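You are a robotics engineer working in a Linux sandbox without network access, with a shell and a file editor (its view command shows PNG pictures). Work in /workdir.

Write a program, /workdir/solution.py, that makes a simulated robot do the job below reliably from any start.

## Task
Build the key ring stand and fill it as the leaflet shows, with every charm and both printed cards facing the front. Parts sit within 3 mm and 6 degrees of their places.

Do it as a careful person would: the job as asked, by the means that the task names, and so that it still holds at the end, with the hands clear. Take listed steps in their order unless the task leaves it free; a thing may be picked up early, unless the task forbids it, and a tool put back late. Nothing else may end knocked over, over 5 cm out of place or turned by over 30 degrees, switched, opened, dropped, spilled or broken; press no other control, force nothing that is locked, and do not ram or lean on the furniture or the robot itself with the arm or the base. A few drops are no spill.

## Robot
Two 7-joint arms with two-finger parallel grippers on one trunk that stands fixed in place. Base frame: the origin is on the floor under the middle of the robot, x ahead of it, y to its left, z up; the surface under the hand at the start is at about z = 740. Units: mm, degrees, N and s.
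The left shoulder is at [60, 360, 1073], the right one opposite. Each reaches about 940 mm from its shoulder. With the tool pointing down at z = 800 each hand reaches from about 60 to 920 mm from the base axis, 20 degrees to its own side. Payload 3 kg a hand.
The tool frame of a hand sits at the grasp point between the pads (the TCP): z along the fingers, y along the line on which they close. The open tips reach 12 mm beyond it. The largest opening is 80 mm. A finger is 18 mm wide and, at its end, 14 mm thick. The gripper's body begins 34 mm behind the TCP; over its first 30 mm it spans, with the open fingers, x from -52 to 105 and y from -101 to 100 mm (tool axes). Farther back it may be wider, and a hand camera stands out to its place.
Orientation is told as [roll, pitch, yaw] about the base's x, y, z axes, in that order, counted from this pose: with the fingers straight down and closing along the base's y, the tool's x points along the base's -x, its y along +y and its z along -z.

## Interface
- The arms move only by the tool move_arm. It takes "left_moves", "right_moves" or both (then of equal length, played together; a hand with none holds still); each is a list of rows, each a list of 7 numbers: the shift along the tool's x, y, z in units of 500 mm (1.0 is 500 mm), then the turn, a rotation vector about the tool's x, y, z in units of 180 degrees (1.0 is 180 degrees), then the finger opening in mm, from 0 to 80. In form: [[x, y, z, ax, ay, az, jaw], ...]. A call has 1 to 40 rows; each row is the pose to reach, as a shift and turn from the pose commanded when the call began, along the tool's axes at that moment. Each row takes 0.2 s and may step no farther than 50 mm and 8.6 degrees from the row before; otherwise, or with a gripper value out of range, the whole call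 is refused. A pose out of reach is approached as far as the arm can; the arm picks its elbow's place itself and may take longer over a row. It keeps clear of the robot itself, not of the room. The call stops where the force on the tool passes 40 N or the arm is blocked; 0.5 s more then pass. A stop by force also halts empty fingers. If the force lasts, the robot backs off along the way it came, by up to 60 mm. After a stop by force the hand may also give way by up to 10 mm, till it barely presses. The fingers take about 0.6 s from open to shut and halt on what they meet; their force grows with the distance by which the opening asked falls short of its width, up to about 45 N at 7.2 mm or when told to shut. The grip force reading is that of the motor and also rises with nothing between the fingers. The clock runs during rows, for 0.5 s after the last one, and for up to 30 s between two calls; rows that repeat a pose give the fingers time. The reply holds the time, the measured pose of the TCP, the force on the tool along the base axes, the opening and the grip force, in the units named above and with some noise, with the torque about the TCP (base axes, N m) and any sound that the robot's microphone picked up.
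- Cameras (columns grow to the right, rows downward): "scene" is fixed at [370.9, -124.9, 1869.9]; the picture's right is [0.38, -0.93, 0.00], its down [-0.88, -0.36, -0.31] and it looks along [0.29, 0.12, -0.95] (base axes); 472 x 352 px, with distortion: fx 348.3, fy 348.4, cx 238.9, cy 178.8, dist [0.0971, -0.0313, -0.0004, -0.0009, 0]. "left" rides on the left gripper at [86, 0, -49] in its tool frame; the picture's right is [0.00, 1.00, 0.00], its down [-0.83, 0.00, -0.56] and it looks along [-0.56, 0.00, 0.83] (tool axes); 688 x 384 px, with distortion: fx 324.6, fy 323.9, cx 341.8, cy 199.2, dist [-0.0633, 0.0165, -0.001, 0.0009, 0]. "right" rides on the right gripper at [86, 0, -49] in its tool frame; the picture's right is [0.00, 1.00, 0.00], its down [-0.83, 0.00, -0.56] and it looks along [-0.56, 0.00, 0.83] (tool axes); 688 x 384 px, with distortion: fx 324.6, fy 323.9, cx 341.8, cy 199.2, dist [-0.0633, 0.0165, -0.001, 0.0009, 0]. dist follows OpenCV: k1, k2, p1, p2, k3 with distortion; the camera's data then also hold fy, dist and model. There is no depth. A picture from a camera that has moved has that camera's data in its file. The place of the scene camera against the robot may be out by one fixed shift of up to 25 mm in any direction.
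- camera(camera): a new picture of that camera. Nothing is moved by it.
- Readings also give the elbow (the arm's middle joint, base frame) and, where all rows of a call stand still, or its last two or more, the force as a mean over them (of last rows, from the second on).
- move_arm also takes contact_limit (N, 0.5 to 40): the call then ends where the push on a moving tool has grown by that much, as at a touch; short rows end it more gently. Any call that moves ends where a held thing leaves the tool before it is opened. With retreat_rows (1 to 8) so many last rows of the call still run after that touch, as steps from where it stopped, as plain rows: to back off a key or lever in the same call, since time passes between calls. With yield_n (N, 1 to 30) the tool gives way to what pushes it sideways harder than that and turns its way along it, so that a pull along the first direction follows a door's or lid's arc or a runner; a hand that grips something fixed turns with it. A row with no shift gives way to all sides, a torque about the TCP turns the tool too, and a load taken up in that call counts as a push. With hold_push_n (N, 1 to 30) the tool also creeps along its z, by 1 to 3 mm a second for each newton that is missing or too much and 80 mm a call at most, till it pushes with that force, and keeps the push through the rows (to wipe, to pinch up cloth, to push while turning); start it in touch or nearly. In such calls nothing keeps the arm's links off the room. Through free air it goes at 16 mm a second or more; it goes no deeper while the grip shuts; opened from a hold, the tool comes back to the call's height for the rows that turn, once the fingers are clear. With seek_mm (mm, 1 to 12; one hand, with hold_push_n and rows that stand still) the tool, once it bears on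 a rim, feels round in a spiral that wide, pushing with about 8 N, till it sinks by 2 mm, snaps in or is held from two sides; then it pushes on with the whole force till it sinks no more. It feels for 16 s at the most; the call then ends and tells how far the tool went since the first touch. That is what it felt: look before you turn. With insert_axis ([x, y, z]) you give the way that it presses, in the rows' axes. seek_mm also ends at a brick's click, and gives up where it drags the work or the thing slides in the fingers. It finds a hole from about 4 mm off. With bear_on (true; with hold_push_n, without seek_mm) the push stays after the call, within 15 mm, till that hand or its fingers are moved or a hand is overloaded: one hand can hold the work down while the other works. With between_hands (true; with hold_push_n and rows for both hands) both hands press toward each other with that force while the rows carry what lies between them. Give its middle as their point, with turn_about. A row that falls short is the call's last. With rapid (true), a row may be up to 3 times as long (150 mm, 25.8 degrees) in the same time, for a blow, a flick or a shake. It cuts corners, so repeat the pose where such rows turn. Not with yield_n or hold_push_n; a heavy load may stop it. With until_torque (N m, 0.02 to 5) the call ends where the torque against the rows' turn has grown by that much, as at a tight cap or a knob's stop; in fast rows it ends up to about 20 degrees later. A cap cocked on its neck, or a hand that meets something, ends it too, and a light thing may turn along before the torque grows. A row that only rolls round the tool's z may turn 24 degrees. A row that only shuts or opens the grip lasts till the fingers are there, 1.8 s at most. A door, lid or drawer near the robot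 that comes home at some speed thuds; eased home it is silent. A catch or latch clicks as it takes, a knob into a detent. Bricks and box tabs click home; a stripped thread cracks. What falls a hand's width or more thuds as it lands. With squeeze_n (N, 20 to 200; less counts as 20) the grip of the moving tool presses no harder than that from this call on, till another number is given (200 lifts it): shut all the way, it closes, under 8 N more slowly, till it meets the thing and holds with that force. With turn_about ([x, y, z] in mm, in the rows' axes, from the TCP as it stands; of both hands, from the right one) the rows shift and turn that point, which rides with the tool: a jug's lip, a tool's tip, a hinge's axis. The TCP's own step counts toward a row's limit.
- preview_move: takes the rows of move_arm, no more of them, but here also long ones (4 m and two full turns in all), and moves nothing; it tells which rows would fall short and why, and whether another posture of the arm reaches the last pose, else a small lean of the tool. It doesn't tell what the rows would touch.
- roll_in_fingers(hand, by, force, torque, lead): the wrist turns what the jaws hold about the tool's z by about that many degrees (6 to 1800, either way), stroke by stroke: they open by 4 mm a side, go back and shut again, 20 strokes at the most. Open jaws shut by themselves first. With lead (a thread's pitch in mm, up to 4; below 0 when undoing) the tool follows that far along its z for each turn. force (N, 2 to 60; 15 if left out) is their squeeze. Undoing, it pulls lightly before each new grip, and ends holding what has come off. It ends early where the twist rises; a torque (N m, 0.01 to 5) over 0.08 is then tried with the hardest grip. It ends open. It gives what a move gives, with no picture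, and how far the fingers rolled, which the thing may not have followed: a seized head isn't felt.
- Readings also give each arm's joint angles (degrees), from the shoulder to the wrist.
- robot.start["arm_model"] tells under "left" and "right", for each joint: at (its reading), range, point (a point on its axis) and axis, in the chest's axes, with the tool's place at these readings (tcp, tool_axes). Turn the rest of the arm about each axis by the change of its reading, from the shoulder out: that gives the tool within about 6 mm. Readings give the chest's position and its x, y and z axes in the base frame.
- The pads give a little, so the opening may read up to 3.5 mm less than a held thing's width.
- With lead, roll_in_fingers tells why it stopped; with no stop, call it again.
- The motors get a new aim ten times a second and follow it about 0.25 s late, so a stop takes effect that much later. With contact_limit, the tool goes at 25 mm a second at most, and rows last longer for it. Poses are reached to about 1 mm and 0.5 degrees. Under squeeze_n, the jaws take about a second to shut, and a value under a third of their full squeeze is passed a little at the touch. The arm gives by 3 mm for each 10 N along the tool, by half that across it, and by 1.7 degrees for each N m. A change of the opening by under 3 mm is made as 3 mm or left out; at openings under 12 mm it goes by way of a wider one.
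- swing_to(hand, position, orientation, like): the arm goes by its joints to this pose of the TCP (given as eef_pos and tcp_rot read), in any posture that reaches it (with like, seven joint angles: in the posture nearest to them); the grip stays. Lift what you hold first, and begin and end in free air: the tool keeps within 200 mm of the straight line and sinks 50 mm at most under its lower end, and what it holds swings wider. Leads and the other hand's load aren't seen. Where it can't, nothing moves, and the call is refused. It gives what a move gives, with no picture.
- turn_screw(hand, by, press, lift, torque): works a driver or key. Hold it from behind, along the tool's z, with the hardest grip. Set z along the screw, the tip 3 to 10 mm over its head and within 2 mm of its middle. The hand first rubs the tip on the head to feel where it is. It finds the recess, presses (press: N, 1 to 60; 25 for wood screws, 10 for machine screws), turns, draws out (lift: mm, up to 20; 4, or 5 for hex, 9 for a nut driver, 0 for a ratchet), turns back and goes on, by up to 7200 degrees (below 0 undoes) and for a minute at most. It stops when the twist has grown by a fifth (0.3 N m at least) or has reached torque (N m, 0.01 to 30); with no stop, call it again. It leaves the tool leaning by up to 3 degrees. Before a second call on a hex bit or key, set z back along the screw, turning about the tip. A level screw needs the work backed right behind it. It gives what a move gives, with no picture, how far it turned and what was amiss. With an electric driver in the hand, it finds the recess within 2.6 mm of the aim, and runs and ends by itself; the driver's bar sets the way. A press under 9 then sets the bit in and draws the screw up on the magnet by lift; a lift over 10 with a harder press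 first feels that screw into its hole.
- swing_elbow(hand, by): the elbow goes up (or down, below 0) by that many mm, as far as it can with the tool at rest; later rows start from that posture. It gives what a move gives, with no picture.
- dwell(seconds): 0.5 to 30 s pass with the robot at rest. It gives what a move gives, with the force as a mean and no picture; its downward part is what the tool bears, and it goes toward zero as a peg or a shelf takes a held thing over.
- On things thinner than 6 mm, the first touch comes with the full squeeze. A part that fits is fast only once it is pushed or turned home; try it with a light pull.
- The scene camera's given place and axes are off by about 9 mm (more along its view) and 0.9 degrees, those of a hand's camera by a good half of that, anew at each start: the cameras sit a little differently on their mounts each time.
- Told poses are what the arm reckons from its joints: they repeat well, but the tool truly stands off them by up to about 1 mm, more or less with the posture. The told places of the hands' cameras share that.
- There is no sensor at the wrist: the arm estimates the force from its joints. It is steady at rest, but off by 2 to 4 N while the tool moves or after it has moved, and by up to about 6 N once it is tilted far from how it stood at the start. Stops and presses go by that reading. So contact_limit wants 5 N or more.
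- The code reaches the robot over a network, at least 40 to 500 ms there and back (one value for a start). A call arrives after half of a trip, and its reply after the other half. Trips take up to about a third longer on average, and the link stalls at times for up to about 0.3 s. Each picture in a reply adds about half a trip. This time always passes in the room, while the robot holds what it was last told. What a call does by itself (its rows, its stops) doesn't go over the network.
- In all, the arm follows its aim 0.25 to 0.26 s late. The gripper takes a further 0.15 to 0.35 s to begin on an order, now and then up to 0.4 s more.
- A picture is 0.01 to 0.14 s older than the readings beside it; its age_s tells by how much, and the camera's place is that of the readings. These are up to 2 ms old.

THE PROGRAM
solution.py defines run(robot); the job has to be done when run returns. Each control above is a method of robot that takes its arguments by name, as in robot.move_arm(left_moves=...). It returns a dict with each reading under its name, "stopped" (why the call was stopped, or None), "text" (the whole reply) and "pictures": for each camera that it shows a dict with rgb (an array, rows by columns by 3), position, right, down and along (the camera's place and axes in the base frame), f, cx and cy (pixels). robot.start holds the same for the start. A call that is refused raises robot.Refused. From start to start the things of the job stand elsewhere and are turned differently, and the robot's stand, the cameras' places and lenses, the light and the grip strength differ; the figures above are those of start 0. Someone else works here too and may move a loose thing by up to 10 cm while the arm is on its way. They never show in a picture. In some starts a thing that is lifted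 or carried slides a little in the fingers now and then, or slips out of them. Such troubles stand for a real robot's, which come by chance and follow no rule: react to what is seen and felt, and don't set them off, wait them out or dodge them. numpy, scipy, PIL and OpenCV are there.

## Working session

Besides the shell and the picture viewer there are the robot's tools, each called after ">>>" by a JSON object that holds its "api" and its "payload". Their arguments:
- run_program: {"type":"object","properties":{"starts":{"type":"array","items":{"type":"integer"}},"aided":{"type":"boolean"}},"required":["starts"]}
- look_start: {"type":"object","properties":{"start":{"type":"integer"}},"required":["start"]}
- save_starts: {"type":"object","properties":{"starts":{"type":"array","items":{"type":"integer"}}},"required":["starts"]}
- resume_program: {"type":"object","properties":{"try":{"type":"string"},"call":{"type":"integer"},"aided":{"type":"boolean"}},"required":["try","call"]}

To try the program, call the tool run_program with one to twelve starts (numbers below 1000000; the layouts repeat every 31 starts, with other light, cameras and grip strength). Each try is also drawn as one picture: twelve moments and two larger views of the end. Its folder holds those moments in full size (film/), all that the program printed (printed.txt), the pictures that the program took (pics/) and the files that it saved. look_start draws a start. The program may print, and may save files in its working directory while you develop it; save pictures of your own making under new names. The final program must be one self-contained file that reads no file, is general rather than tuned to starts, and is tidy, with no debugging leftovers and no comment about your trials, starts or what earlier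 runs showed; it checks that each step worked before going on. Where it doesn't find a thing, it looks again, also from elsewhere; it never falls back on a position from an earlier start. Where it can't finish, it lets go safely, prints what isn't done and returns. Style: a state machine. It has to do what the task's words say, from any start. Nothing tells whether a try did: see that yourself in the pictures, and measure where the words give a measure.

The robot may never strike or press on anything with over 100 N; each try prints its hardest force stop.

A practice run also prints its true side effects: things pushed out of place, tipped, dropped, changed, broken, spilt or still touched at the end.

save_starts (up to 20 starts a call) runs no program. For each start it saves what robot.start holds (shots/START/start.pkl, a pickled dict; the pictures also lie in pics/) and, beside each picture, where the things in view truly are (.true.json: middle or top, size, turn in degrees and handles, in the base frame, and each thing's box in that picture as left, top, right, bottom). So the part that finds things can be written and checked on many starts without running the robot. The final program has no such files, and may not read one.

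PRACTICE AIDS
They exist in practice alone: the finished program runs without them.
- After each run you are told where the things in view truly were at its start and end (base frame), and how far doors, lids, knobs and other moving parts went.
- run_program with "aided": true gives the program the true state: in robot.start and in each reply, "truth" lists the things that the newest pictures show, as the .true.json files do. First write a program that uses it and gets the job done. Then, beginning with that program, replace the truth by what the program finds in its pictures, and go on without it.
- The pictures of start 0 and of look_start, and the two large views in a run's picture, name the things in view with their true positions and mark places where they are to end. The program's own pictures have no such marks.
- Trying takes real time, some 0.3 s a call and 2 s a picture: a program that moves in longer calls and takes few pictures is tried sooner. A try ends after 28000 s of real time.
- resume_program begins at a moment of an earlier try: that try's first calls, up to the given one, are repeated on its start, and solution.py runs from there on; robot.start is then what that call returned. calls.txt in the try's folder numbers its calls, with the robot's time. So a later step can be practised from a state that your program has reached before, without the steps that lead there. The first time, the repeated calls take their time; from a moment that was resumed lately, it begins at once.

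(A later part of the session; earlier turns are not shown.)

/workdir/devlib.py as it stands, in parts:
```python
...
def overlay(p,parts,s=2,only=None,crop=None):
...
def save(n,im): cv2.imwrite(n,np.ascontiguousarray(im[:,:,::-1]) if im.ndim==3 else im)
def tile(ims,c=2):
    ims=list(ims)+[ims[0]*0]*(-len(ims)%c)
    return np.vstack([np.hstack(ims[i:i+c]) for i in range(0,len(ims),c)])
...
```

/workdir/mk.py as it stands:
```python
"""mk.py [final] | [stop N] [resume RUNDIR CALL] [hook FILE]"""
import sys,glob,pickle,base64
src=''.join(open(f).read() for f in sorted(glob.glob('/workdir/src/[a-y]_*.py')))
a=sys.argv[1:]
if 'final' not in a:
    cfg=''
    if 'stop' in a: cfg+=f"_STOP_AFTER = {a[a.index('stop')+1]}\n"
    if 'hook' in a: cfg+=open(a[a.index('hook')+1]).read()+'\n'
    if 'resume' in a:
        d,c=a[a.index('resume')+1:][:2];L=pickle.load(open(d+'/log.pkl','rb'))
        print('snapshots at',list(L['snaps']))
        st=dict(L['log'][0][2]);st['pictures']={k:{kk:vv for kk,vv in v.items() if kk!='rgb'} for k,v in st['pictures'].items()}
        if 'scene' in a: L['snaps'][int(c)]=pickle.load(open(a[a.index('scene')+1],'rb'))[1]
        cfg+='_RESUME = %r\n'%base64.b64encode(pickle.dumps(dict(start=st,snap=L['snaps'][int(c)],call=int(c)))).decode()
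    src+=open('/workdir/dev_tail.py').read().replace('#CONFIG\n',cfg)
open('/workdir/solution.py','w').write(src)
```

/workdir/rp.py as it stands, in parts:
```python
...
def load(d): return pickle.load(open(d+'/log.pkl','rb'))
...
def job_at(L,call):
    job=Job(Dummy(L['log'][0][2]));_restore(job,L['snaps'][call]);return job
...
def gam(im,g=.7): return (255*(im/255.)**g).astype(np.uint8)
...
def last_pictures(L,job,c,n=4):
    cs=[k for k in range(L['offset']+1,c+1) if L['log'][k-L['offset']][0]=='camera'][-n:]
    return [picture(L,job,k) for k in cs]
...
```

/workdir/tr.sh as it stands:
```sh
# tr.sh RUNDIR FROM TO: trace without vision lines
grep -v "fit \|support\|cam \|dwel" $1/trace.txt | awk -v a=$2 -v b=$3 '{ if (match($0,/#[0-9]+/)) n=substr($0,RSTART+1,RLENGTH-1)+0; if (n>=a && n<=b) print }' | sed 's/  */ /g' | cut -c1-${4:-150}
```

>>> {"api": "run_program", "payload": {"starts": [9,15,18,21]}}

```text
start 9: the program ran to its end; ended at 1090 s after 616 calls; force stops 0; side effects: none; picture: runs/044_start9/film.png
truly, at the start (base frame, mm): key ring stand base middle [735.0, -30.0, 759.0], turned -90.0 degrees; stepped side middle [795.0, -230.0, 802.0], turned -90.0 degrees; stepped side middle [795.0, -300.0, 802.0], turned -90.0 degrees; slotted rail middle [572.0, -325.0, 761.0], turned -90.0 degrees; slotted rail middle [629.0, -325.0, 761.0], turned -90.0 degrees; slotted rail middle [686.0, -295.0, 761.0], turned -94.0 degrees; carded pig key ring middle [659.0, 238.0, 791.0], turned -90.0 degrees; carded pig key ring middle [584.0, 302.0, 791.0], turned -90.0 degrees; carded pig key ring middle [734.0, 366.0, 791.0], turned -90.0 degrees; carded bear key ring middle [584.0, 174.0, 791.0], turned -90.0 degrees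; carded bear key ring middle [734.0, 238.0, 791.0], turned -90.0 degrees; carded bear key ring middle [659.0, 366.0, 791.0], turned -90.0 degrees; carded cat key ring middle [584.0, 366.0, 791.0], turned -90.0 degrees; carded cat key ring middle [659.0, 174.0, 791.0], turned -90.0 degrees; carded cat key ring middle [734.0, 302.0, 791.0], turned -90.0 degrees; carded frog key ring middle [659.0, 302.0, 791.0], turned -90.0 degrees
truly, at the end (base frame, mm): key ring stand base middle [665.0, -6.0, 759.0], turned -92.0 degrees; stepped side middle [663.0, -91.0, 802.0], turned -92.0 degrees; stepped side middle [669.0, 79.0, 802.0], turned -92.0 degrees; slotted rail middle [666.0, -7.0, 823.0], turned -92.0 degrees; slotted rail middle [714.0, -9.0, 851.0], turned -92.0 degrees; slotted rail middle [618.0, -4.0, 795.0], turned 88.0 degrees; carded pig key ring middle [711.0, 77.0, 885.0], turned -92.0 degrees; carded pig key ring middle [615.0, 81.0, 829.0], turned -92.0 degrees; carded pig key ring middle [662.0, 79.0, 857.0], turned -92.0 degrees; carded bear key ring middle [612.0, 24.0, 829.0], turned -92.0 degrees; carded bear key ring middle [708.0, 19.0, 885.0], turned -92.0 degrees; carded bear key ring middle [662.0, 22.0, 857.0], turned -92.0 degrees; carded cat key ring middle [610.0, -32.0, 829.0], turned -92.0 degrees; carded cat key ring middle [658.0, -35.0, 857.0], turned -92.0 degrees; carded cat key ring middle [706.0, -36.0, 885.0], turned -92.0 degrees; carded frog key ring middle [704.0, -94.0, 885.0], turned -92.0 degrees
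DROPPED price card row 6 at [730. 118. 978.]
set_in: artificial drop
FOUND price card fallen [770. 147. 765.] x [ 0.28 -0.02  0.96] z [-0.42  0.89  0.15]
the price card has to wait
DROPPED white row 3 at [594. 177. 908.]
set_in: artificial drop
FOUND white fallen [588. 215. 802.] x [1.   0.03 0.08] z [-0.08 -0.    1.  ]
DROPPED yellow row 8 at [621.  82. 887.]
set_in: artificial drop
FOUND yellow fallen [618.  85. 834.] x [ 1.   -0.04  0.08] z [-0.07  0.26  0.96]
DROPPED red row 2 at [664. 163. 981.]
set_in: artificial drop
FOUND red seated [662. 174. 791.] x [1.   0.   0.07] z [-0.07 -0.    1.  ]
DROPPED blue row 4 at [666. 275. 935.]
set_in: artificial drop
FOUND blue fallen [665. 273. 802.] x [ 1.   -0.03  0.09] z [-0.09  0.    1.  ]
take: the fingers did not close on the blue
FOUND blue seated [667.  80. 856.] x [ 1.   -0.04  0.06] z [-0.06 -0.    1.  ]
choose: no way to put in the price card
not done: price card
END 1090.0

start 15: the program ran to its end; ended at 1470 s after 779 calls; force stops 0; side effects: none; picture: runs/044_start15/film.png
truly, at the start (base frame, mm): key ring stand base middle [660.0, -18.0, 759.0], turned -178.0 degrees; stepped side middle [795.0, -230.0, 802.0], turned -90.0 degrees; stepped side middle [795.0, -300.0, 802.0], turned -90.0 degrees; slotted rail middle [572.0, -325.0, 761.0], turned -90.0 degrees; slotted rail middle [629.0, -325.0, 761.0], turned -90.0 degrees; slotted rail middle [686.0, -325.0, 761.0], turned -90.0 degrees; carded pig key ring middle [659.0, 238.0, 791.0], turned -90.0 degrees; carded pig key ring middle [584.0, 302.0, 791.0], turned -90.0 degrees; carded pig key ring middle [734.0, 366.0, 791.0], turned -90.0 degrees; carded bear key ring middle [584.0, 174.0, 791.0], turned -90.0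 degrees; carded bear key ring middle [734.0, 238.0, 791.0], turned -90.0 degrees; carded bear key ring middle [659.0, 366.0, 791.0], turned -90.0 degrees; carded cat key ring middle [584.0, 366.0, 791.0], turned -90.0 degrees; carded cat key ring middle [659.0, 174.0, 791.0], turned -90.0 degrees; carded cat key ring middle [734.0, 302.0, 791.0], turned -90.0 degrees; carded frog key ring middle [659.0, 302.0, 791.0], turned -90.0 degrees
truly, at the end (base frame, mm): key ring stand base middle [664.0, -4.0, 759.0], turned -92.0 degrees; stepped side middle [662.0, -88.0, 802.0], turned -92.0 degrees; stepped side middle [666.0, 81.0, 802.0], turned -92.0 degrees; slotted rail middle [616.0, -3.0, 795.0], turned -92.0 degrees; slotted rail middle [664.0, -3.0, 823.0], turned -92.0 degrees; slotted rail middle [712.0, -5.0, 851.0], turned -92.0 degrees; carded pig key ring middle [660.0, 82.0, 857.0], turned -92.0 degrees; carded pig key ring middle [613.0, 84.0, 829.0], turned -92.0 degrees; carded pig key ring middle [708.0, 80.0, 885.0], turned -92.0 degrees; carded bear key ring middle [611.0, 26.0, 829.0], turned -92.0 degrees; carded bear key ring middle [706.0, 24.0, 885.0], turned -92.0 degrees; carded bear key ring middle [658.0, 26.0, 857.0], turned -92.0 degrees; carded cat key ring middle [608.0, -30.0, 829.0], turned -92.0 degrees; carded cat key ring middle [657.0, -31.0, 857.0], turned -92.0 degrees; carded cat key ring middle [704.0, -34.0, 885.0], turned -92.0 degrees; carded frog key ring middle [703.0, -91.0, 885.0], turned -92.0 degrees
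DROPPED sign row 8 at [ 785.  197. 1034.]
set_in: artificial drop
FOUND sign fallen [775. 175. 766.] x [0.32 0.06 0.94] z [-0.94 -0.07  0.33]
FOUND sign fallen [779. 136. 766.] x [0.39 0.04 0.92] z [-0.91 -0.1   0.39]
the sign has to wait
DROPPED red row 2 at [664. 141. 936.]
set_in: artificial drop
FOUND red seated [663. 174. 791.] x [ 1.   -0.    0.06] z [-0.06 -0.    1.  ]
take: stopped in row 5 (left hand): the held thing left the tool; the commanded pose is now the measured one
FOUND red seated [738. 302. 792.] x [1.   0.   0.06] z [-0.06  0.    1.  ]
set_in: the white key ring in row 3 does not go in
DROPPED yellow row 3 at [672. 218. 963.]
set_in: artificial drop
FOUND yellow fallen [634. 230. 765.] x [ 0.28  0.   -0.96] z [-0.96  0.   -0.28]
pick_up: the fingers did not close on the yellow
FOUND yellow fallen [634. 230. 765.] x [ 0.28  0.02 -0.96] z [-0.96  0.01 -0.28]
pick_up: the fingers did not close on the yellow
FOUND yellow fallen [634. 230. 765.] x [ 0.28  0.02 -0.96] z [-0.96  0.01 -0.28]
FOUND yellow fallen [634. 230. 765.] x [ 0.28  0.01 -0.96] z [-0.96  0.01 -0.28]
FOUND yellow fallen [633. 361. 765.] x [ 0.26  0.04 -0.96] z [-0.96  0.   -0.26]
pick_up: the fingers did not close on the yellow
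FOUND yellow fallen [634. 359. 765.] x [ 0.28  0.   -0.96] z [-0.96  0.03 -0.28]
pick_up: the fingers did not close on the yellow
FOUND yellow fallen [634. 359. 765.] x [ 0.28  0.   -0.96] z [-0.96  0.03 -0.28]
FOUND yellow fallen [634. 402. 765.] x [-0.28 -0.    0.96] z [ 0.96 -0.    0.28]
choose: no way to put in the sign
not done: sign
END 1470.2

start 18: the program ran to its end; ended at 4306 s after 2281 calls; force stops 0; side effects: none; picture: runs/044_start18/film.png
truly, at the start (base frame, mm): key ring stand base middle [741.0, 14.0, 759.0], turned -103.0 degrees; stepped side middle [845.0, -180.0, 802.0], turned -90.0 degrees; stepped side middle [845.0, -250.0, 802.0], turned -90.0 degrees; slotted rail middle [608.0, -310.0, 761.0], turned -81.0 degrees; slotted rail middle [679.0, -275.0, 761.0], turned -90.0 degrees; slotted rail middle [736.0, -275.0, 761.0], turned -90.0 degrees; carded pig key ring middle [709.0, 288.0, 791.0], turned -90.0 degrees; carded pig key ring middle [634.0, 352.0, 791.0], turned -90.0 degrees; carded pig key ring middle [784.0, 416.0, 791.0], turned -90.0 degrees; carded bear key ring middle [634.0, 224.0, 791.0], turned -90.0 degrees; carded bear key ring middle [784.0, 288.0, 791.0], turned -90.0 degrees; carded bear key ring middle [709.0, 416.0, 791.0], turned -90.0 degrees; carded cat key ring middle [634.0, 416.0, 791.0], turned -90.0 degrees; carded cat key ring middle [709.0, 224.0, 791.0], turned -90.0 degrees; carded cat key ring middle [784.0, 352.0, 791.0], turned -90.0 degrees; carded frog key ring middle [709.0, 352.0, 791.0], turned -90.0 degrees
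truly, at the end (base frame, mm): key ring stand base middle [691.0, 0.0, 759.0], turned -92.0 degrees; stepped side middle [688.0, -85.0, 802.0], turned -92.0 degrees; stepped side middle [695.0, 85.0, 802.0], turned -92.0 degrees; slotted rail middle [644.0, 3.0, 795.0], turned -92.0 degrees; slotted rail middle [691.0, 0.0, 823.0], turned -92.0 degrees; slotted rail middle [740.0, -2.0, 851.0], turned -92.0 degrees; carded pig key ring middle [738.0, 83.0, 885.0], turned -92.0 degrees; carded pig key ring middle [641.0, 89.0, 829.0], turned -92.0 degrees; carded pig key ring middle [689.0, 85.0, 857.0], turned -92.0 degrees; carded bear key ring middle [636.0, -25.0, 829.0], turned -92.0 degrees; carded bear key ring middle [734.0, 26.0, 885.0], turned -92.0 degrees; carded bear key ring middle [686.0, 28.0, 857.0], turned -92.0 degrees; carded cat key ring middle [638.0, 32.0, 829.0], turned -92.0 degrees; carded cat key ring middle [684.0, -28.0, 857.0], turned -92.0 degrees; carded cat key ring middle [733.0, -31.0, 885.0], turned -92.0 degrees; carded frog key ring middle [730.0, -87.0, 885.0], turned -92.0 degrees
DROPPED sign row 6 at [ 822.  324. 1031.]
set_in: artificial drop
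FOUND sign fallen [832. 366. 791.] x [ 1.   -0.02 -0.01] z [ 0.   -0.08  1.  ]
DROPPED price card row 7 at [730. 132. 978.]
set_in: artificial drop
FOUND price card fallen [741. 156. 751.] x [0.06 0.09 0.99] z [-0.99 -0.14  0.07]
the price card has to wait
DROPPED red row 7 at [626. 172. 908.]
set_in: artificial drop
FOUND red fallen [614. 227. 788.] x [ 0.93 -0.02  0.36] z [-0.36  0.01  0.93]
pick_up: the fingers did not close on the red
FOUND red fallen [626. 224. 797.] x [ 0.97 -0.01 -0.25] z [ 0.25 -0.01  0.97]
take: the fingers did not close on the blue
FOUND blue fallen [658. 229. 773.] x [ 0.52 -0.02 -0.85] z [ 0.85 -0.02  0.52]
DROPPED red row 6 at [736. -57. 930.]
set_in: artificial drop
examine: the red is not to be made out in the fingers
set_in: the white key ring in row 2 does not go in
set_in: the white key ring in row 2 does not go in
set_in: the white key ring in row 2 does not go in
FOUND red fallen [ 718. -360.  758.] x [-0.03 -0.21  0.98] z [0.02 0.98 0.21]
DROPPED blue row 7 at [694. 200. 915.]
set_in: artificial drop
FOUND blue fallen [700. 237. 800.] x [ 0.98 -0.   -0.22] z [ 0.21 -0.17  0.96]
DROPPED blue row 3 at [730.  68. 950.]
set_in: artificial drop
FOUND blue fallen [670.  82. 850.] x [ 0.44 -0.02  0.9 ] z [-0.9   0.04  0.44]
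FOUND yellow seated [741.  83. 884.] x [ 1.   -0.05  0.05] z [-0.05  0.    1.  ]
FOUND red fallen [ 718. -361.  758.] x [-0.05 -0.2   0.98] z [0.02 0.98 0.2 ]
FOUND red fallen [ 580. -358.  750.] x [-0.2  -0.06  0.98] z [-0.12  0.99  0.03]
FOUND red fallen [ 564. -405.  749.] x [-0.   -0.2   0.98] z [-0.22  0.96  0.2 ]
choose: no way to put in the price card
not done: price card
END 4305.9

start 21: the program ran to its end; ended at 3367 s after 1329 calls; force stops 0; side effects: di cat0 on the floor; picture: runs/044_start21/film.png
truly, at the start (base frame, mm): key ring stand base middle [714.0, -34.0, 759.0], turned 84.0 degrees; stepped side middle [795.0, -230.0, 802.0], turned -90.0 degrees; stepped side middle [795.0, -300.0, 802.0], turned -90.0 degrees; slotted rail middle [558.0, -357.0, 761.0], turned 103.0 degrees; slotted rail middle [629.0, -325.0, 761.0], turned -90.0 degrees; slotted rail middle [686.0, -325.0, 761.0], turned -90.0 degrees; carded pig key ring middle [659.0, 238.0, 791.0], turned -90.0 degrees; carded pig key ring middle [584.0, 302.0, 791.0], turned -90.0 degrees; carded pig key ring middle [734.0, 366.0, 791.0], turned -90.0 degrees; carded bear key ring middle [584.0, 174.0, 791.0], turned -90.0 degrees; carded bear key ring middle [734.0, 238.0, 791.0], turned -90.0 degrees; carded bear key ring middle [659.0, 366.0, 791.0], turned -90.0 degrees; carded cat key ring middle [584.0, 366.0, 791.0], turned -90.0 degrees; carded cat key ring middle [659.0, 174.0, 791.0], turned -90.0 degrees; carded cat key ring middle [734.0, 302.0, 791.0], turned -90.0 degrees; carded frog key ring middle [659.0, 302.0, 791.0], turned -90.0 degrees
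truly, at the end (base frame, mm): key ring stand base middle [657.0, -6.0, 759.0], turned -89.0 degrees; stepped side middle [660.0, -91.0, 802.0], turned -88.0 degrees; stepped side middle [655.0, 79.0, 802.0], turned -88.0 degrees; slotted rail middle [609.0, -8.0, 795.0], turned 91.0 degrees; slotted rail middle [658.0, -6.0, 823.0], turned -88.0 degrees; slotted rail middle [706.0, -4.0, 851.0], turned -88.0 degrees; carded pig key ring middle [697.0, 81.0, 885.0], turned -88.0 degrees; carded pig key ring middle [600.0, 78.0, 829.0], turned -89.0 degrees; carded pig key ring middle [649.0, 79.0, 857.0], turned -88.0 degrees; carded bear key ring middle [546.0, 139.0, 752.0], turned -74.0 degrees; carded bear key ring middle [602.0, 21.0, 829.0], turned -89.0 degrees; carded bear key ring middle [650.0, 22.0, 857.0], turned -88.0 degrees; carded cat key ring middle [390.0, 466.0, 5.0], turned -28.0 degrees; carded cat key ring middle [603.0, -37.0, 829.0], turned -89.0 degrees; carded cat key ring middle [652.0, -35.0, 857.0], turned -88.0 degrees; carded frog key ring middle [702.0, -91.0, 885.0], turned -88.0 degrees
ard has to wait
DROPPED red row 3 at [593. 299. 908.]
set_in: artificial drop
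FOUND red fallen [551. 351. 756.] x [-0.44  0.03  0.9 ] z [ 0.9  -0.01  0.44]
DROPPED red row 5 at [638.  69. 978.]
set_in: artificial drop
FOUND red fallen [536. 113. 759.] x [ 0.57 -0.13 -0.81] z [ 0.8  -0.16  0.58]
DROPPED blue row 3 at [592. 156. 978.]
set_in: artificial drop
FOUND blue fallen [552. 171. 756.] x [-0.48  0.01  0.88] z [0.88 0.02 0.48]
DROPPED blue row 5 at [647. 258. 977.]
set_in: artificial drop
FOUND blue fallen [614. 298. 767.] x [0.27 0.   0.96] z [-0.96 -0.09  0.26]
pick_up: out of reach
retreat: out of reach
recover: out of reach
FOUND blue fallen [619. 297. 766.] x [ 0.21 -0.02  0.98] z [-0.98 -0.06  0.21]
DROPPED red row 2 at [659. -62. 902.]
set_in: artificial drop
FOUND red seated [656. -34. 856.] x [1.   0.03 0.06] z [-0.06 -0.    1.  ]
FOUND blue fallen [552. 171. 756.] x [-0.46  0.    0.89] z [0.89 0.01 0.46]
FOUND blue fallen [548. 140. 756.] x [-0.41 -0.14  0.9 ] z [0.88 0.2  0.43]
FOUND blue fallen [544. 139. 756.] x [-0.37 -0.09  0.93] z [0.89 0.26 0.38]
FOUND blue fallen [544. 139. 756.] x [-0.37 -0.08  0.92] z [0.89 0.26 0.38]
FOUND blue fallen [544. 139. 756.] x [-0.37 -0.08  0.93] z [0.89 0.26 0.38]
FOUND blue fallen [544. 139. 757.] x [-0.37 -0.1   0.92] z [0.89 0.26 0.38]
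FOUND blue fallen [544. 139. 756.] x [-0.36 -0.1   0.93] z [0.89 0.26 0.38]
FOUND blue fallen [544. 139. 756.] x [-0.37 -0.08  0.92] z [0.89 0.26 0.38]
FOUND blue fallen [544. 139. 756.] x [-0.37 -0.1   0.92] z [0.89 0.26 0.38]
FOUND blue fallen [545. 139. 756.] x [-0.36 -0.1   0.93] z [0.89 0.26 0.38]
FOUND blue fallen [545. 140. 756.] x [-0.33  0.04  0.94] z [0.9 0.3 0.3]
FOUND red fallen [550. 351. 755.] x [-0.43 -0.01  0.9 ] z [ 0.9  -0.04  0.43]
the red is not to be found
FOUND red fallen [706. 364. 753.] x [ 0.01  0.04 -1.  ] z [0.01 1.   0.04]
FOUND price card fallen [793. 184. 765.] x [-0.52  0.01  0.85] z [0.86 0.01 0.52]
the price card is not to be found
FOUND price card fallen [785. 316. 757.] x [0.05 0.03 1.  ] z [-1.    0.02  0.05]
FOUND blue fallen [619. 298. 767.] x [ 0.23 -0.02  0.97] z [-0.97 -0.07  0.22]
FOUND blue fallen [620. 425. 750.] x [-0.07  0.24  0.97] z [ 1.   -0.01  0.08]
FOUND blue fallen [517. 422. 747.] x [-0.4  -0.02  0.92] z [ 0.92 -0.01  0.4 ]
the red key ring in row 3 has to wait
the blue key ring in row 3 has to wait
choose: no way to put in the price card
not done: price card, red key ring in row 3, blue key ring in row 3
END 3366.7
```

```bash
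cd /workdir && python mk.py && cat mksc.py t41.py t49.py && cat src/b_kit.py && for s in 9 15 18 21; do echo "== $s"; grep -n "FOUND\|DROPPED\|has to wait\|not to be found" runs/044_start$s/trace.txt | cut -c1-60 | head -0; done
```

```text
import pickle,sys
d=sys.argv[1]
L=pickle.load(open(d+'/log.pkl','rb'))
for c in sys.argv[2:]:
    pickle.dump((d,L['snaps'][int(c)]),open('v/sc_%s_%s.pkl'%(d[5:],c),'wb'))
# simulated sequence of pushes for a scene (the card keeps its tilt until it is clear, then lies flat)
from t35 import *
import os
def show(p): return p and (p.arm.side,p.opening,p.entry[:3,3].round(),'z',p.entry[:3,2],'x',p.entry[:3,0])
def drop(job,card):
    solids=obstacles(job.parts,card);b=lambda T:Solids([(T,card.shape.bulk)])
    up=np.sign(card.pose[2,0])*card.pose[:3,0];h=np.cross(up,[0,0,1]);R=from_vector(np.r_[0,0,0,unit(h)*np.degrees(np.arcsin(min(1,np.linalg.norm(h))))])
    m=pose(*card.middle);flat=m@R@inv(m)@card.pose
    for fl in FLOORS:
        T=raised(flat,fl-b(flat).bounds()[0][2])
        if b(raised(T,1.5)).clearances(solids).min()>0:
            if b(T).bounds()[0][2]<b(card.pose).bounds()[0][2]+1: card.local=T
            return
if __name__=='__main__':
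  for f in sys.argv[1:]:
    job,card=scene(f)
    if card.shape not in CARDS: continue
    print(f[5:-4],card.name)
    if os.environ.get('E'): job.parts=[p for p in job.parts if p is card or not(p.shape is KEY_RING and p.root is job.rack)]
    for k in range(8):
        t=time.time()
        a=best_plan(job.parts,pick_ups(job.arms,job.parts,card),[]) or best_plan(job.parts,scoops(job.arms,job.parts,card),[])
        print('  at',card.middle.round(),card.pose[:3,0],'%.0fs'%(time.time()-t),end=' ')
        if a: print('SCOOP' if a.sweep else 'GRIP',show(a),a.arm.posture(a.entry));break
        t=time.time();p=best_plan(job.parts,pushes(job.arms,job.parts,card,job.rack,job.table.pose[0,3]),[])
        print('push',show(p),p and (p.sweep[-1]-p.sweep[0])[:2,3].round(),'%.0fs'%(time.time()-t))
        if not p: print('     ways',[(a,l,round(c,1)) for a,l,c in slides(card,obstacles(job.parts,card),job.rack,job.table.pose[0,3])]);break
        d=(p.sweep[-1]-p.sweep[0])[:3,3];card.local=pose(*(d-6*unit(d)))@card.local;drop(job,card)
from rp import *
L=load(sys.argv[1]);c=int(sys.argv[2]);job=job_at(L,c)
save('v/p.png',tile([gam(overlay(p,job.parts,s=1)) for p in last_pictures(L,job,c)],2))
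# ------------------------------------------------------------------------------------- the kit
# The frame of the stand lies in the middle of the base's top, x to the back and y to the left.
# A part has its origin where it meets the rim of its seat; a rail has it on its top.

TABLE_Z, BOARD_Z = 740.0, 749.0
DECK_Z = BOARD_Z + 20          # top of the base and of the parts holder
SEAT_DEPTH = 12.0              # of every slot and hole
STEPS = ((-48.0, 14.0), (0.0, 42.0), (48.0, 70.0))     # x and height, from the front
COLUMNS = {"yellow": 85.5, "blue": 28.5, "red": -28.5, "white": -85.5}
CARD_COLOURS = {"yellow": (0.50, 0.41, 0.09), "blue": (0.21, 0.33, 0.46),
                "red": (0.66, 0.18, 0.16), "white": (0.36, 0.34, 0.30)}
RACK_TOP, RACK_END = BOARD_Z + 19, 128.0
RACK_ROWS = (-112.5, -37.5, 37.5, 112.5)
RACK_COLUMNS = (-96.0, -32.0, 32.0, 96.0)


def slot(x, y, across, along, heights=(-SEAT_DEPTH, 0)):
    return box((x - across / 2, x + across / 2), (y - along / 2, y + along / 2), heights)


TABLE = Shape([box((0, 900), (-1300, 0), (-30, 0))], spacing=6.0,        # counted from its front left corner
              lumps=[box((0, 900), (0, 100), (-TABLE_Z, 1500)),          # the wall, and the door in it
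                     box((-900, 0), (-25, 100), (-TABLE_Z, 1500))])
BOARD = Shape([box(165, 439, (TABLE_Z - BOARD_Z, 0))], spacing=2.0)     # the whole kit is laid out on it
GROUND = (TABLE, BOARD)
BASE = Shape([box(102, 125, (-20, 0))],
             [slot(0, 85, 81, 10), slot(0, -85, 81, 10), slot(82, 0, 17, 17), slot(-88, 0, 3.2, 61.5)])
BASE_FEET = np.array(list(itertools.product((-82.0, 82.0), (-105.0, 105.0), [-20.0])))
SIDE = Shape([box(40, 4.5, (-SEAT_DEPTH, 0))]
             + [box((max(x - 24, -68), min(x + 24, 68)), 4.5, (0, top)) for x, top in STEPS]
             + [box((x - 6, x + 6), 4.5, (top, top + 7)) for x, top in STEPS]
             + [box((x - 4, x + 4), 2.5, (top + 7, top + 9)) for x, top in STEPS], spacing=2.0)
POST = Shape([box(8, 8, (-10, 158)), box(8, 68, (158, 176))], [slot(0, 0, 2.8, 131, (164, 174.5))],
             [slot(0, 0, 5.4, 134, (174.5, 176))], lumps=[box(6, 6, (-SEAT_DEPTH, -10))], spacing=2.0)
RAIL = Shape([box(13, 120, (-24, 0))], [slot(0, y, 2.8, 47, (-SEAT_DEPTH, -1.5)) for y in COLUMNS.values()],
             [slot(0, y, 5.2, 50, (-1.5, 0)) for y in COLUMNS.values()])
SIGN = Shape([box(1, 65, (-SEAT_DEPTH, 43))], spacing=2.0)
PRICE_CARD = Shape([box(1, 30, (-SEAT_DEPTH, 24))], spacing=2.0)
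KEY_RING = Shape([box(1, 23, (-SEAT_DEPTH, 54))], lumps=[box((-10, -1), 11, (4, 26))], spacing=2.0)     # with its charm
CARDS = {SIGN: (55, 22, 34), PRICE_CARD: (24, 6, 17), KEY_RING: (18, 43, 51)}     # half width and heights of the print
HOLDER = Shape([box(60, 115, (-20, 0))], [slot(0, 90, 81, 10), slot(0, 20, 81, 10), slot(0, -60, 17, 17)])
RACK_SLOTS = [(RACK_ROWS[3], 50, 131.5), (RACK_ROWS[3], -85, 61.5),
              *((x, y, 47.5) for x in RACK_ROWS[:3] for y in RACK_COLUMNS)]
RACK = Shape([box((x - 11, x + 11), RACK_END, (-19, 0)) for x in RACK_ROWS] + [box(112.5, RACK_END, (-19, -13))],
             [slot(x, y, 3.2, length, (-10, 0)) for x, y, length in RACK_SLOTS])


def tipped(lean):
    """Tips a part forward about its foot."""
    return pose(z=-SEAT_DEPTH, pitch=-lean) @ pose(z=SEAT_DEPTH)


class Part:
    """A thing that lies loose (no carrier), sits in another thing, or is held by an arm."""

    def __init__(self, name, shape, local, carrier=None, lean=0.0):
        self.name, self.shape = name, shape
        self.origin = None     # the seat or place that it was last taken from
        self.misses = 0        # tries that failed to take it as it lies
        self.put(local, carrier, lean)

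    def put(self, local, carrier, lean=0.0, fallen=False):
        """lean is how far the part tips forward in its slot until the fingers right it."""
        self.local, self.carrier, self.lean, self.fallen = local @ tipped(lean), carrier, lean, fallen

    @property
    def upright(self):
        return self.pose @ tipped(-self.lean)

    @property
    def pose(self):
        return self.local if self.carrier is None else self.carrier.pose @ self.local

    @property
    def middle(self):
        return apply(self.pose, self.shape.middle)

    @property
    def held(self):
        return self.carrier is not None and self.carrier.shape is None

    def rides_on(self, other):
        carrier = self.carrier
        return self is other or carrier is other or (isinstance(carrier, Part) and carrier.rides_on(other))

    @property
    def root(self):
        return self.carrier.root if isinstance(self.carrier, Part) else self


def hand_boxes(gap):
    """The room that a hand takes up, in its tool frame."""
    half = gap / 2
    fingers = [box(width, sorted((side * half, side * (half + thickness))), height)
               for side in (-1, 1)
               for width, thickness, height in ((9, 14, (-7, 12)), (10.5, 20, (-19, -7)), (10.5, 24, (-34, -19)))]
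    return [*fingers, box(19, 101, (-107, -34)), box((-52, -30), 17, (-80, -44)),
            box((76, 106), 14, (-80, -49)), box((19, 91), 9, (-100, -62)),
            box(44, 44, (-260, -108)), box(26, (-90, 101), (-150, -107))]


== 9
== 15
== 18
== 21
```

```bash
cd /workdir && cat > ov.sh <<'EOF'
# ov.sh RUNDIR: overview without plain errands
awk '/#[0-9]+/{match($0,/#[0-9]+/);n=substr($0,RSTART,RLENGTH)} /^PLAN/{ if ($0 ~ /free|scoop|push|drag/ || all) print; next} /FOUND|DROPPED|^[a-z_]*: |has to wait|not to be found/{ if ($0 !~ /artificial/) print n, $0}' all=$2 $1/trace.txt | sed 's/  */ /g' | cut -c1-135
EOF
for s in 9 15; do echo "== $s"; sh ov.sh runs/044_start$s; done
```

```text
== 9
PLAN @44 right side -> drag [-2. 0. 40.] [ 0. 0. -1.] 9
#169 DROPPED price card row 6 at [730. 118. 978.]
#181 FOUND price card fallen [770. 147. 765.] x [ 0.28 -0.02 0.96] z [-0.42 0.89 0.15]
#181 the price card has to wait
#189 DROPPED white row 3 at [594. 177. 908.]
#201 FOUND white fallen [588. 215. 802.] x [1. 0.03 0.08] z [-0.08 -0. 1. ]
#256 DROPPED yellow row 8 at [621. 82. 887.]
#272 FOUND yellow fallen [618. 85. 834.] x [ 1. -0.04 0.08] z [-0.07 0.26 0.96]
#327 DROPPED red row 2 at [664. 163. 981.]
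#339 FOUND red seated [662. 174. 791.] x [1. 0. 0.07] z [-0.07 -0. 1. ]
#463 DROPPED blue row 4 at [666. 275. 935.]
#475 FOUND blue fallen [665. 273. 802.] x [ 1. -0.03 0.09] z [-0.09 0. 1. ]
PLAN @475 left blue -> free [662. 280. 836.] [ 0.09 -0. -1. ] [ 0. 8. 55.] [ 0. -0. -1.] 2.0
#545 take: the fingers did not close on the blue
#559 FOUND blue seated [667. 80. 856.] x [ 1. -0.04 0.06] z [-0.06 -0. 1. ]
#614 choose: no way to put in the price card
== 15
PLAN @44 left side -> drag [-2. 0. 40.] [ 0. 0. -1.] 9
#181 DROPPED sign row 8 at [ 785. 197. 1034.]
#193 FOUND sign fallen [775. 175. 766.] x [0.32 0.06 0.94] z [-0.94 -0.07 0.33]
PLAN @193 left sign -> push [775. 261. 767.] [ 0. 0. -1.] [0. 0. 0.] [0. 0. 1.] 0
#211 FOUND sign fallen [779. 136. 766.] x [0.39 0.04 0.92] z [-0.91 -0.1 0.39]
#211 the sign has to wait
#326 DROPPED red row 2 at [664. 141. 936.]
#338 FOUND red seated [663. 174. 791.] x [ 1. -0. 0.06] z [-0.06 -0. 1. ]
#384 take: stopped in row 5 (left hand): the held thing left the tool; the commanded pose is now the measured one
#396 FOUND red seated [738. 302. 792.] x [1. 0. 0.06] z [-0.06 0. 1. ]
#450 set_in: the white key ring in row 3 does not go in
#574 DROPPED yellow row 3 at [672. 218. 963.]
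#586 FOUND yellow fallen [634. 230. 765.] x [ 0.28 0. -0.96] z [-0.96 0. -0.28]
PLAN @586 left yellow -> free [635. 230. 781.] [ 0.28 0. -0.96] [-15. 0. 15.] [1. 0. 0.] 22
#591 pick_up: the fingers did not close on the yellow
#605 FOUND yellow fallen [634. 230. 765.] x [ 0.28 0.02 -0.96] z [-0.96 0.01 -0.28]
PLAN @605 left yellow -> free [635. 229. 781.] [ 0.28 0.02 -0.96] [-15. 0. 15.] [ 1. -0. 0.] 22
#610 pick_up: the fingers did not close on the yellow
#626 FOUND yellow fallen [634. 230. 765.] x [ 0.28 0.02 -0.96] z [-0.96 0.01 -0.28]
#658 FOUND yellow fallen [634. 230. 765.] x [ 0.28 0.01 -0.96] z [-0.96 0.01 -0.28]
PLAN @658 left yellow -> push [634. 192. 767.] [ 0. 0. -1.] [0. 0. 0.] [0. 0. 1.] 0
#676 FOUND yellow fallen [633. 361. 765.] x [ 0.26 0.04 -0.96] z [-0.96 0. -0.26]
PLAN @676 left yellow -> free [635. 360. 781.] [ 0.26 0.04 -0.96] [-15. 0. 15.] [ 1. -0. 0.] 22
#681 pick_up: the fingers did not close on the yellow
#697 FOUND yellow fallen [634. 359. 765.] x [ 0.28 0. -0.96] z [-0.96 0.03 -0.28]
PLAN @697 left yellow -> free [636. 359. 781.] [ 0.28 0. -0.96] [-15. 0. 15.] [1. 0. 0.] 22
#702 pick_up: the fingers did not close on the yellow
#716 FOUND yellow fallen [634. 359. 765.] x [ 0.28 0. -0.96] z [-0.96 0.03 -0.28]
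PLAN @716 left yellow -> push [626. 320. 767.] [ 0. 0. -1.] [0. 0. 0.] [0. 0. 1.] 16
#736 FOUND yellow fallen [634. 402. 765.] x [-0.28 -0. 0.96] z [ 0.96 -0. 0.28]
PLAN @736 left yellow -> scoop [666. 412. 781.] [-0.5 0. -0.87] [ -0. -10. 60.] [ 0. 0. -1.] 2
#776 choose: no way to put in the sign
```

```bash
cd /workdir && for s in 18 21; do echo "== $s"; sh ov.sh runs/044_start$s | cut -c1-110; done; cat > t67.py <<'EOF'
from rp import *
out=[]
for d,c in (('044_start9',181),('044_start15',211),('044_start18',int(sys.argv[1]))):
    L=load('runs/'+d);c=min(k for k in L['snaps'] if k>=c);job=job_at(L,c)
    f=[p for p in job.parts if p.fallen]
    ps=last_pictures(L,job,c)
    out+=[gam(overlay(p,job.parts,s=1,only=f)) for p in (ps[0],ps[2])]
save('v/p.png',tile(out,2))
EOF
```

```text
== 18
PLAN @44 right side -> drag [-2. 0. 40.] [ 0. 0. -1.] 9
PLAN @142 left white -> drag [ 0. 0. 52.] [ 0. 0. -1.] 2
#162 DROPPED sign row 6 at [ 822. 324. 1031.]
#174 FOUND sign fallen [832. 366. 791.] x [ 1. -0.02 -0.01] z [ 0. -0.08 1. ]
#210 DROPPED price card row 7 at [730. 132. 978.]
#222 FOUND price card fallen [741. 156. 751.] x [0.06 0.09 0.99] z [-0.99 -0.14 0.07]
#222 the price card has to wait
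#248 DROPPED red row 7 at [626. 172. 908.]
#330 FOUND red fallen [614. 227. 788.] x [ 0.93 -0.02 0.36] z [-0.36 0.01 0.93]
PLAN @330 left red -> scoop [605. 227. 823.] [-0.16 0. -0.99] [-0. -0. 59.] [ 0. 0. -1.] 2
#336 pick_up: the fingers did not close on the red
#350 FOUND red fallen [626. 224. 797.] x [ 0.97 -0.01 -0.25] z [ 0.25 -0.01 0.97]
#1660 take: the fingers did not close on the blue
#1676 FOUND blue fallen [658. 229. 773.] x [ 0.52 -0.02 -0.85] z [ 0.85 -0.02 0.52]
PLAN @1676 left blue -> free [645. 229. 783.] [ 0.52 -0.02 -0.85] [-15. 0. 15.] [1. 0. 0.] 22
#1802 DROPPED red row 6 at [736. -57. 930.]
#1807 examine: the red is not to be made out in the fingers
#1815 set_in: the white key ring in row 2 does not go in
#1821 set_in: the white key ring in row 2 does not go in
#1827 set_in: the white key ring in row 2 does not go in
#1844 FOUND red fallen [ 718. -360. 758.] x [-0.03 -0.21 0.98] z [0.02 0.98 0.21]
#1854 DROPPED blue row 7 at [694. 200. 915.]
#1866 FOUND blue fallen [700. 237. 800.] x [ 0.98 -0. -0.22] z [ 0.21 -0.17 0.96]
PLAN @1866 left blue -> free [708. 231. 833.] [-0.21 0.17 -0.96] [ 0. 0. 55.] [ 0. -0. -1.] 2.0
PLAN @1881 right blue -> free [ 0. -0. -13.] [0. 0. 1.] 2.0
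#1962 DROPPED blue row 3 at [730. 68. 950.]
#1974 FOUND blue fallen [670. 82. 850.] x [ 0.44 -0.02 0.9 ] z [-0.9 0.04 0.44]
PLAN @1974 left blue -> scoop [672. 108. 854.] [-0.13 -0.85 -0.5 ] [-0. 28. 22.] [ 0. -0.99 -0.14] 2
#2065 FOUND yellow seated [741. 83. 884.] x [ 1. -0.05 0.05] z [-0.05 0. 1. ]
#2099 FOUND red fallen [ 718. -361. 758.] x [-0.05 -0.2 0.98] z [0.02 0.98 0.2 ]
PLAN @2099 right red -> push [ 756. -361. 767.] [ 0. 0. -1.] [0. 0. 0.] [0. 0. 1.] 16
#2119 FOUND red fallen [ 580. -358. 750.] x [-0.2 -0.06 0.98] z [-0.12 0.99 0.03]
PLAN @2119 right red -> push [ 595. -311. 765.] [ 0.17 0. -0.98] [0. 0. 0.] [0. 0. 1.] 16
#2139 FOUND red fallen [ 564. -405. 749.] x [-0. -0.2 0.98] z [-0.22 0.96 0.2 ]
PLAN @2139 right red -> free [ 535. -383. 753.] [ 0.46 -0.87 -0.18] [ 0. -23. 48.] [ 0. 0.26 -0.97] 2.0
#2277 choose: no way to put in the price card
== 21
PLAN @44 left side -> drag [-2. 0. 40.] [ 0. 0. -1.] 9
#191 DROPPED sign row 5 at [ 810. 300. 1033.]
#203 FOUND sign fallen [815. 320. 791.] x [ 1. 0. -0.] z [0. 0.08 1. ]
#240 DROPPED price card row 3 at [ 815. 186. 1026.]
#252 FOUND price card fallen [797. 184. 766.] x [-0.54 -0.01 0.84] z [ 0.84 -0. 0.54]
#252 the price card has to wait
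#278 DROPPED red row 3 at [593. 299. 908.]
#292 FOUND red fallen [551. 351. 756.] x [-0.44 0.03 0.9 ] z [ 0.9 -0.01 0.44]
#300 DROPPED red row 5 at [638. 69. 978.]
#312 FOUND red fallen [536. 113. 759.] x [ 0.57 -0.13 -0.81] z [ 0.8 -0.16 0.58]
PLAN @312 right red -> free [523. 116. 768.] [ 0.57 -0.13 -0.81] [-15. 0. 15.] [1. 0. 0.] 22
#381 DROPPED blue row 3 at [592. 156. 978.]
#393 FOUND blue fallen [552. 171. 756.] x [-0.48 0.01 0.88] z [0.88 0.02 0.48]
#401 DROPPED blue row 5 at [647. 258. 977.]
#413 FOUND blue fallen [614. 298. 767.] x [0.27 0. 0.96] z [-0.96 -0.09 0.26]
PLAN @413 right blue -> scoop [579. 304. 783.] [ 0.59 0.05 -0.8 ] [-0. 10. 62.] [ 0. -0.02 -1. ] 2
#421 pick_up: out of reach
#423 retreat: out of reach
#424 recover: out of reach
#458 FOUND blue fallen [619. 297. 766.] x [ 0.21 -0.02 0.98] z [-0.98 -0.06 0.21]
#504 DROPPED red row 2 at [659. -62. 902.]
#520 FOUND red seated [656. -34. 856.] x [1. 0.03 0.06] z [-0.06 -0. 1. ]
#536 FOUND blue fallen [552. 171. 756.] x [-0.46 0. 0.89] z [0.89 0.01 0.46]
PLAN @536 right blue -> push [562. 217. 771.] [ 0.5 0. -0.87] [0. 0. 0.] [0. 0. 1.] 16
#562 FOUND blue fallen [548. 140. 756.] x [-0.41 -0.14 0.9 ] z [0.88 0.2 0.43]
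PLAN @562 left blue -> push [595. 158. 784.] [ 0.17 0. -0.98] [0. 0. 0.] [0. 0. 1.] 0
#580 FOUND blue fallen [544. 139. 756.] x [-0.37 -0.09 0.93] z [0.89 0.26 0.38]
PLAN @580 left blue -> push [593. 156. 780.] [ 0. 0. -1.] [0. 0. 0.] [0. 0. 1.] 0
#600 FOUND blue fallen [544. 139. 756.] x [-0.37 -0.08 0.92] z [0.89 0.26 0.38]
PLAN @600 left blue -> push [593. 156. 780.] [ 0. 0. -1.] [0. 0. 0.] [0. 0. 1.] 0
#620 FOUND blue fallen [544. 139. 756.] x [-0.37 -0.08 0.93] z [0.89 0.26 0.38]
PLAN @620 left blue -> push [593. 157. 780.] [ 0. 0. -1.] [0. 0. 0.] [0. 0. 1.] 0
#638 FOUND blue fallen [544. 139. 757.] x [-0.37 -0.1 0.92] z [0.89 0.26 0.38]
PLAN @638 left blue -> push [593. 156. 780.] [ 0. 0. -1.] [0. 0. 0.] [0. 0. 1.] 0
#658 FOUND blue fallen [544. 139. 756.] x [-0.36 -0.1 0.93] z [0.89 0.26 0.38]
PLAN @658 left blue -> push [593. 156. 780.] [ 0. 0. -1.] [0. 0. 0.] [0. 0. 1.] 0
#678 FOUND blue fallen [544. 139. 756.] x [-0.37 -0.08 0.92] z [0.89 0.26 0.38]
PLAN @678 left blue -> push [593. 156. 780.] [ 0. 0. -1.] [0. 0. 0.] [0. 0. 1.] 0
#696 FOUND blue fallen [544. 139. 756.] x [-0.37 -0.1 0.92] z [0.89 0.26 0.38]
PLAN @696 left blue -> push [593. 156. 780.] [ 0. 0. -1.] [0. 0. 0.] [0. 0. 1.] 0
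#716 FOUND blue fallen [545. 139. 756.] x [-0.36 -0.1 0.93] z [0.89 0.26 0.38]
PLAN @716 left blue -> push [593. 156. 780.] [ 0. 0. -1.] [0. 0. 0.] [0. 0. 1.] 0
#736 FOUND blue fallen [545. 140. 756.] x [-0.33 0.04 0.94] z [0.9 0.3 0.3]
#748 FOUND red fallen [550. 351. 755.] x [-0.43 -0.01 0.9 ] z [ 0.9 -0.04 0.43]
PLAN @748 left red -> push [557. 392. 767.] [ 0. 0. -1.] [0. 0. 0.] [0. 0. 1.] 0
#936 the red is not to be found
#936 FOUND red fallen [706. 364. 753.] x [ 0.01 0.04 -1. ] z [0.01 1. 0.04]
#948 FOUND price card fallen [793. 184. 765.] x [-0.52 0.01 0.85] z [0.86 0.01 0.52]
PLAN @948 left price card -> push [793. 134. 767.] [ 0. 0. -1.] [0. 0. 0.] [0. 0. 1.] 0
#1134 the price card is not to be found
#1134 FOUND price card fallen [785. 316. 757.] x [0.05 0.03 1. ] z [-1. 0.02 0.05]
#1146 FOUND blue fallen [619. 298. 767.] x [ 0.23 -0.02 0.97] z [-0.97 -0.07 0.22]
PLAN @1146 left blue -> push [619. 254. 775.] [ 0. 0. -1.] [0. 0. 0.] [0. 0. 1.] 0
#1164 FOUND blue fallen [620. 425. 750.] x [-0.07 0.24 0.97] z [ 1. -0.01 0.08]
PLAN @1164 left blue -> push [673. 425. 761.] [ 0. 0. -1.] [0. 0. 0.] [0. 0. 1.] 0
#1182 FOUND blue fallen [517. 422. 747.] x [-0.4 -0.02 0.92] z [ 0.92 -0.01 0.4 ]
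PLAN @1182 left blue -> free [483. 414. 732.] [0.65 0.7 0.3 ] [ 0. 9. -16.] [ 0. -0.71 0.71] 2.0
PLAN @1201 right blue -> free [ 0. -0. -13.] [0. 0. 1.] 2.0
#1255 the red key ring in row 3 has to wait
#1291 the blue key ring in row 3 has to wait
#1327 choose: no way to put in the price card
```

```bash
cd /workdir && python t67.py 222
```

```text
(no output)
```

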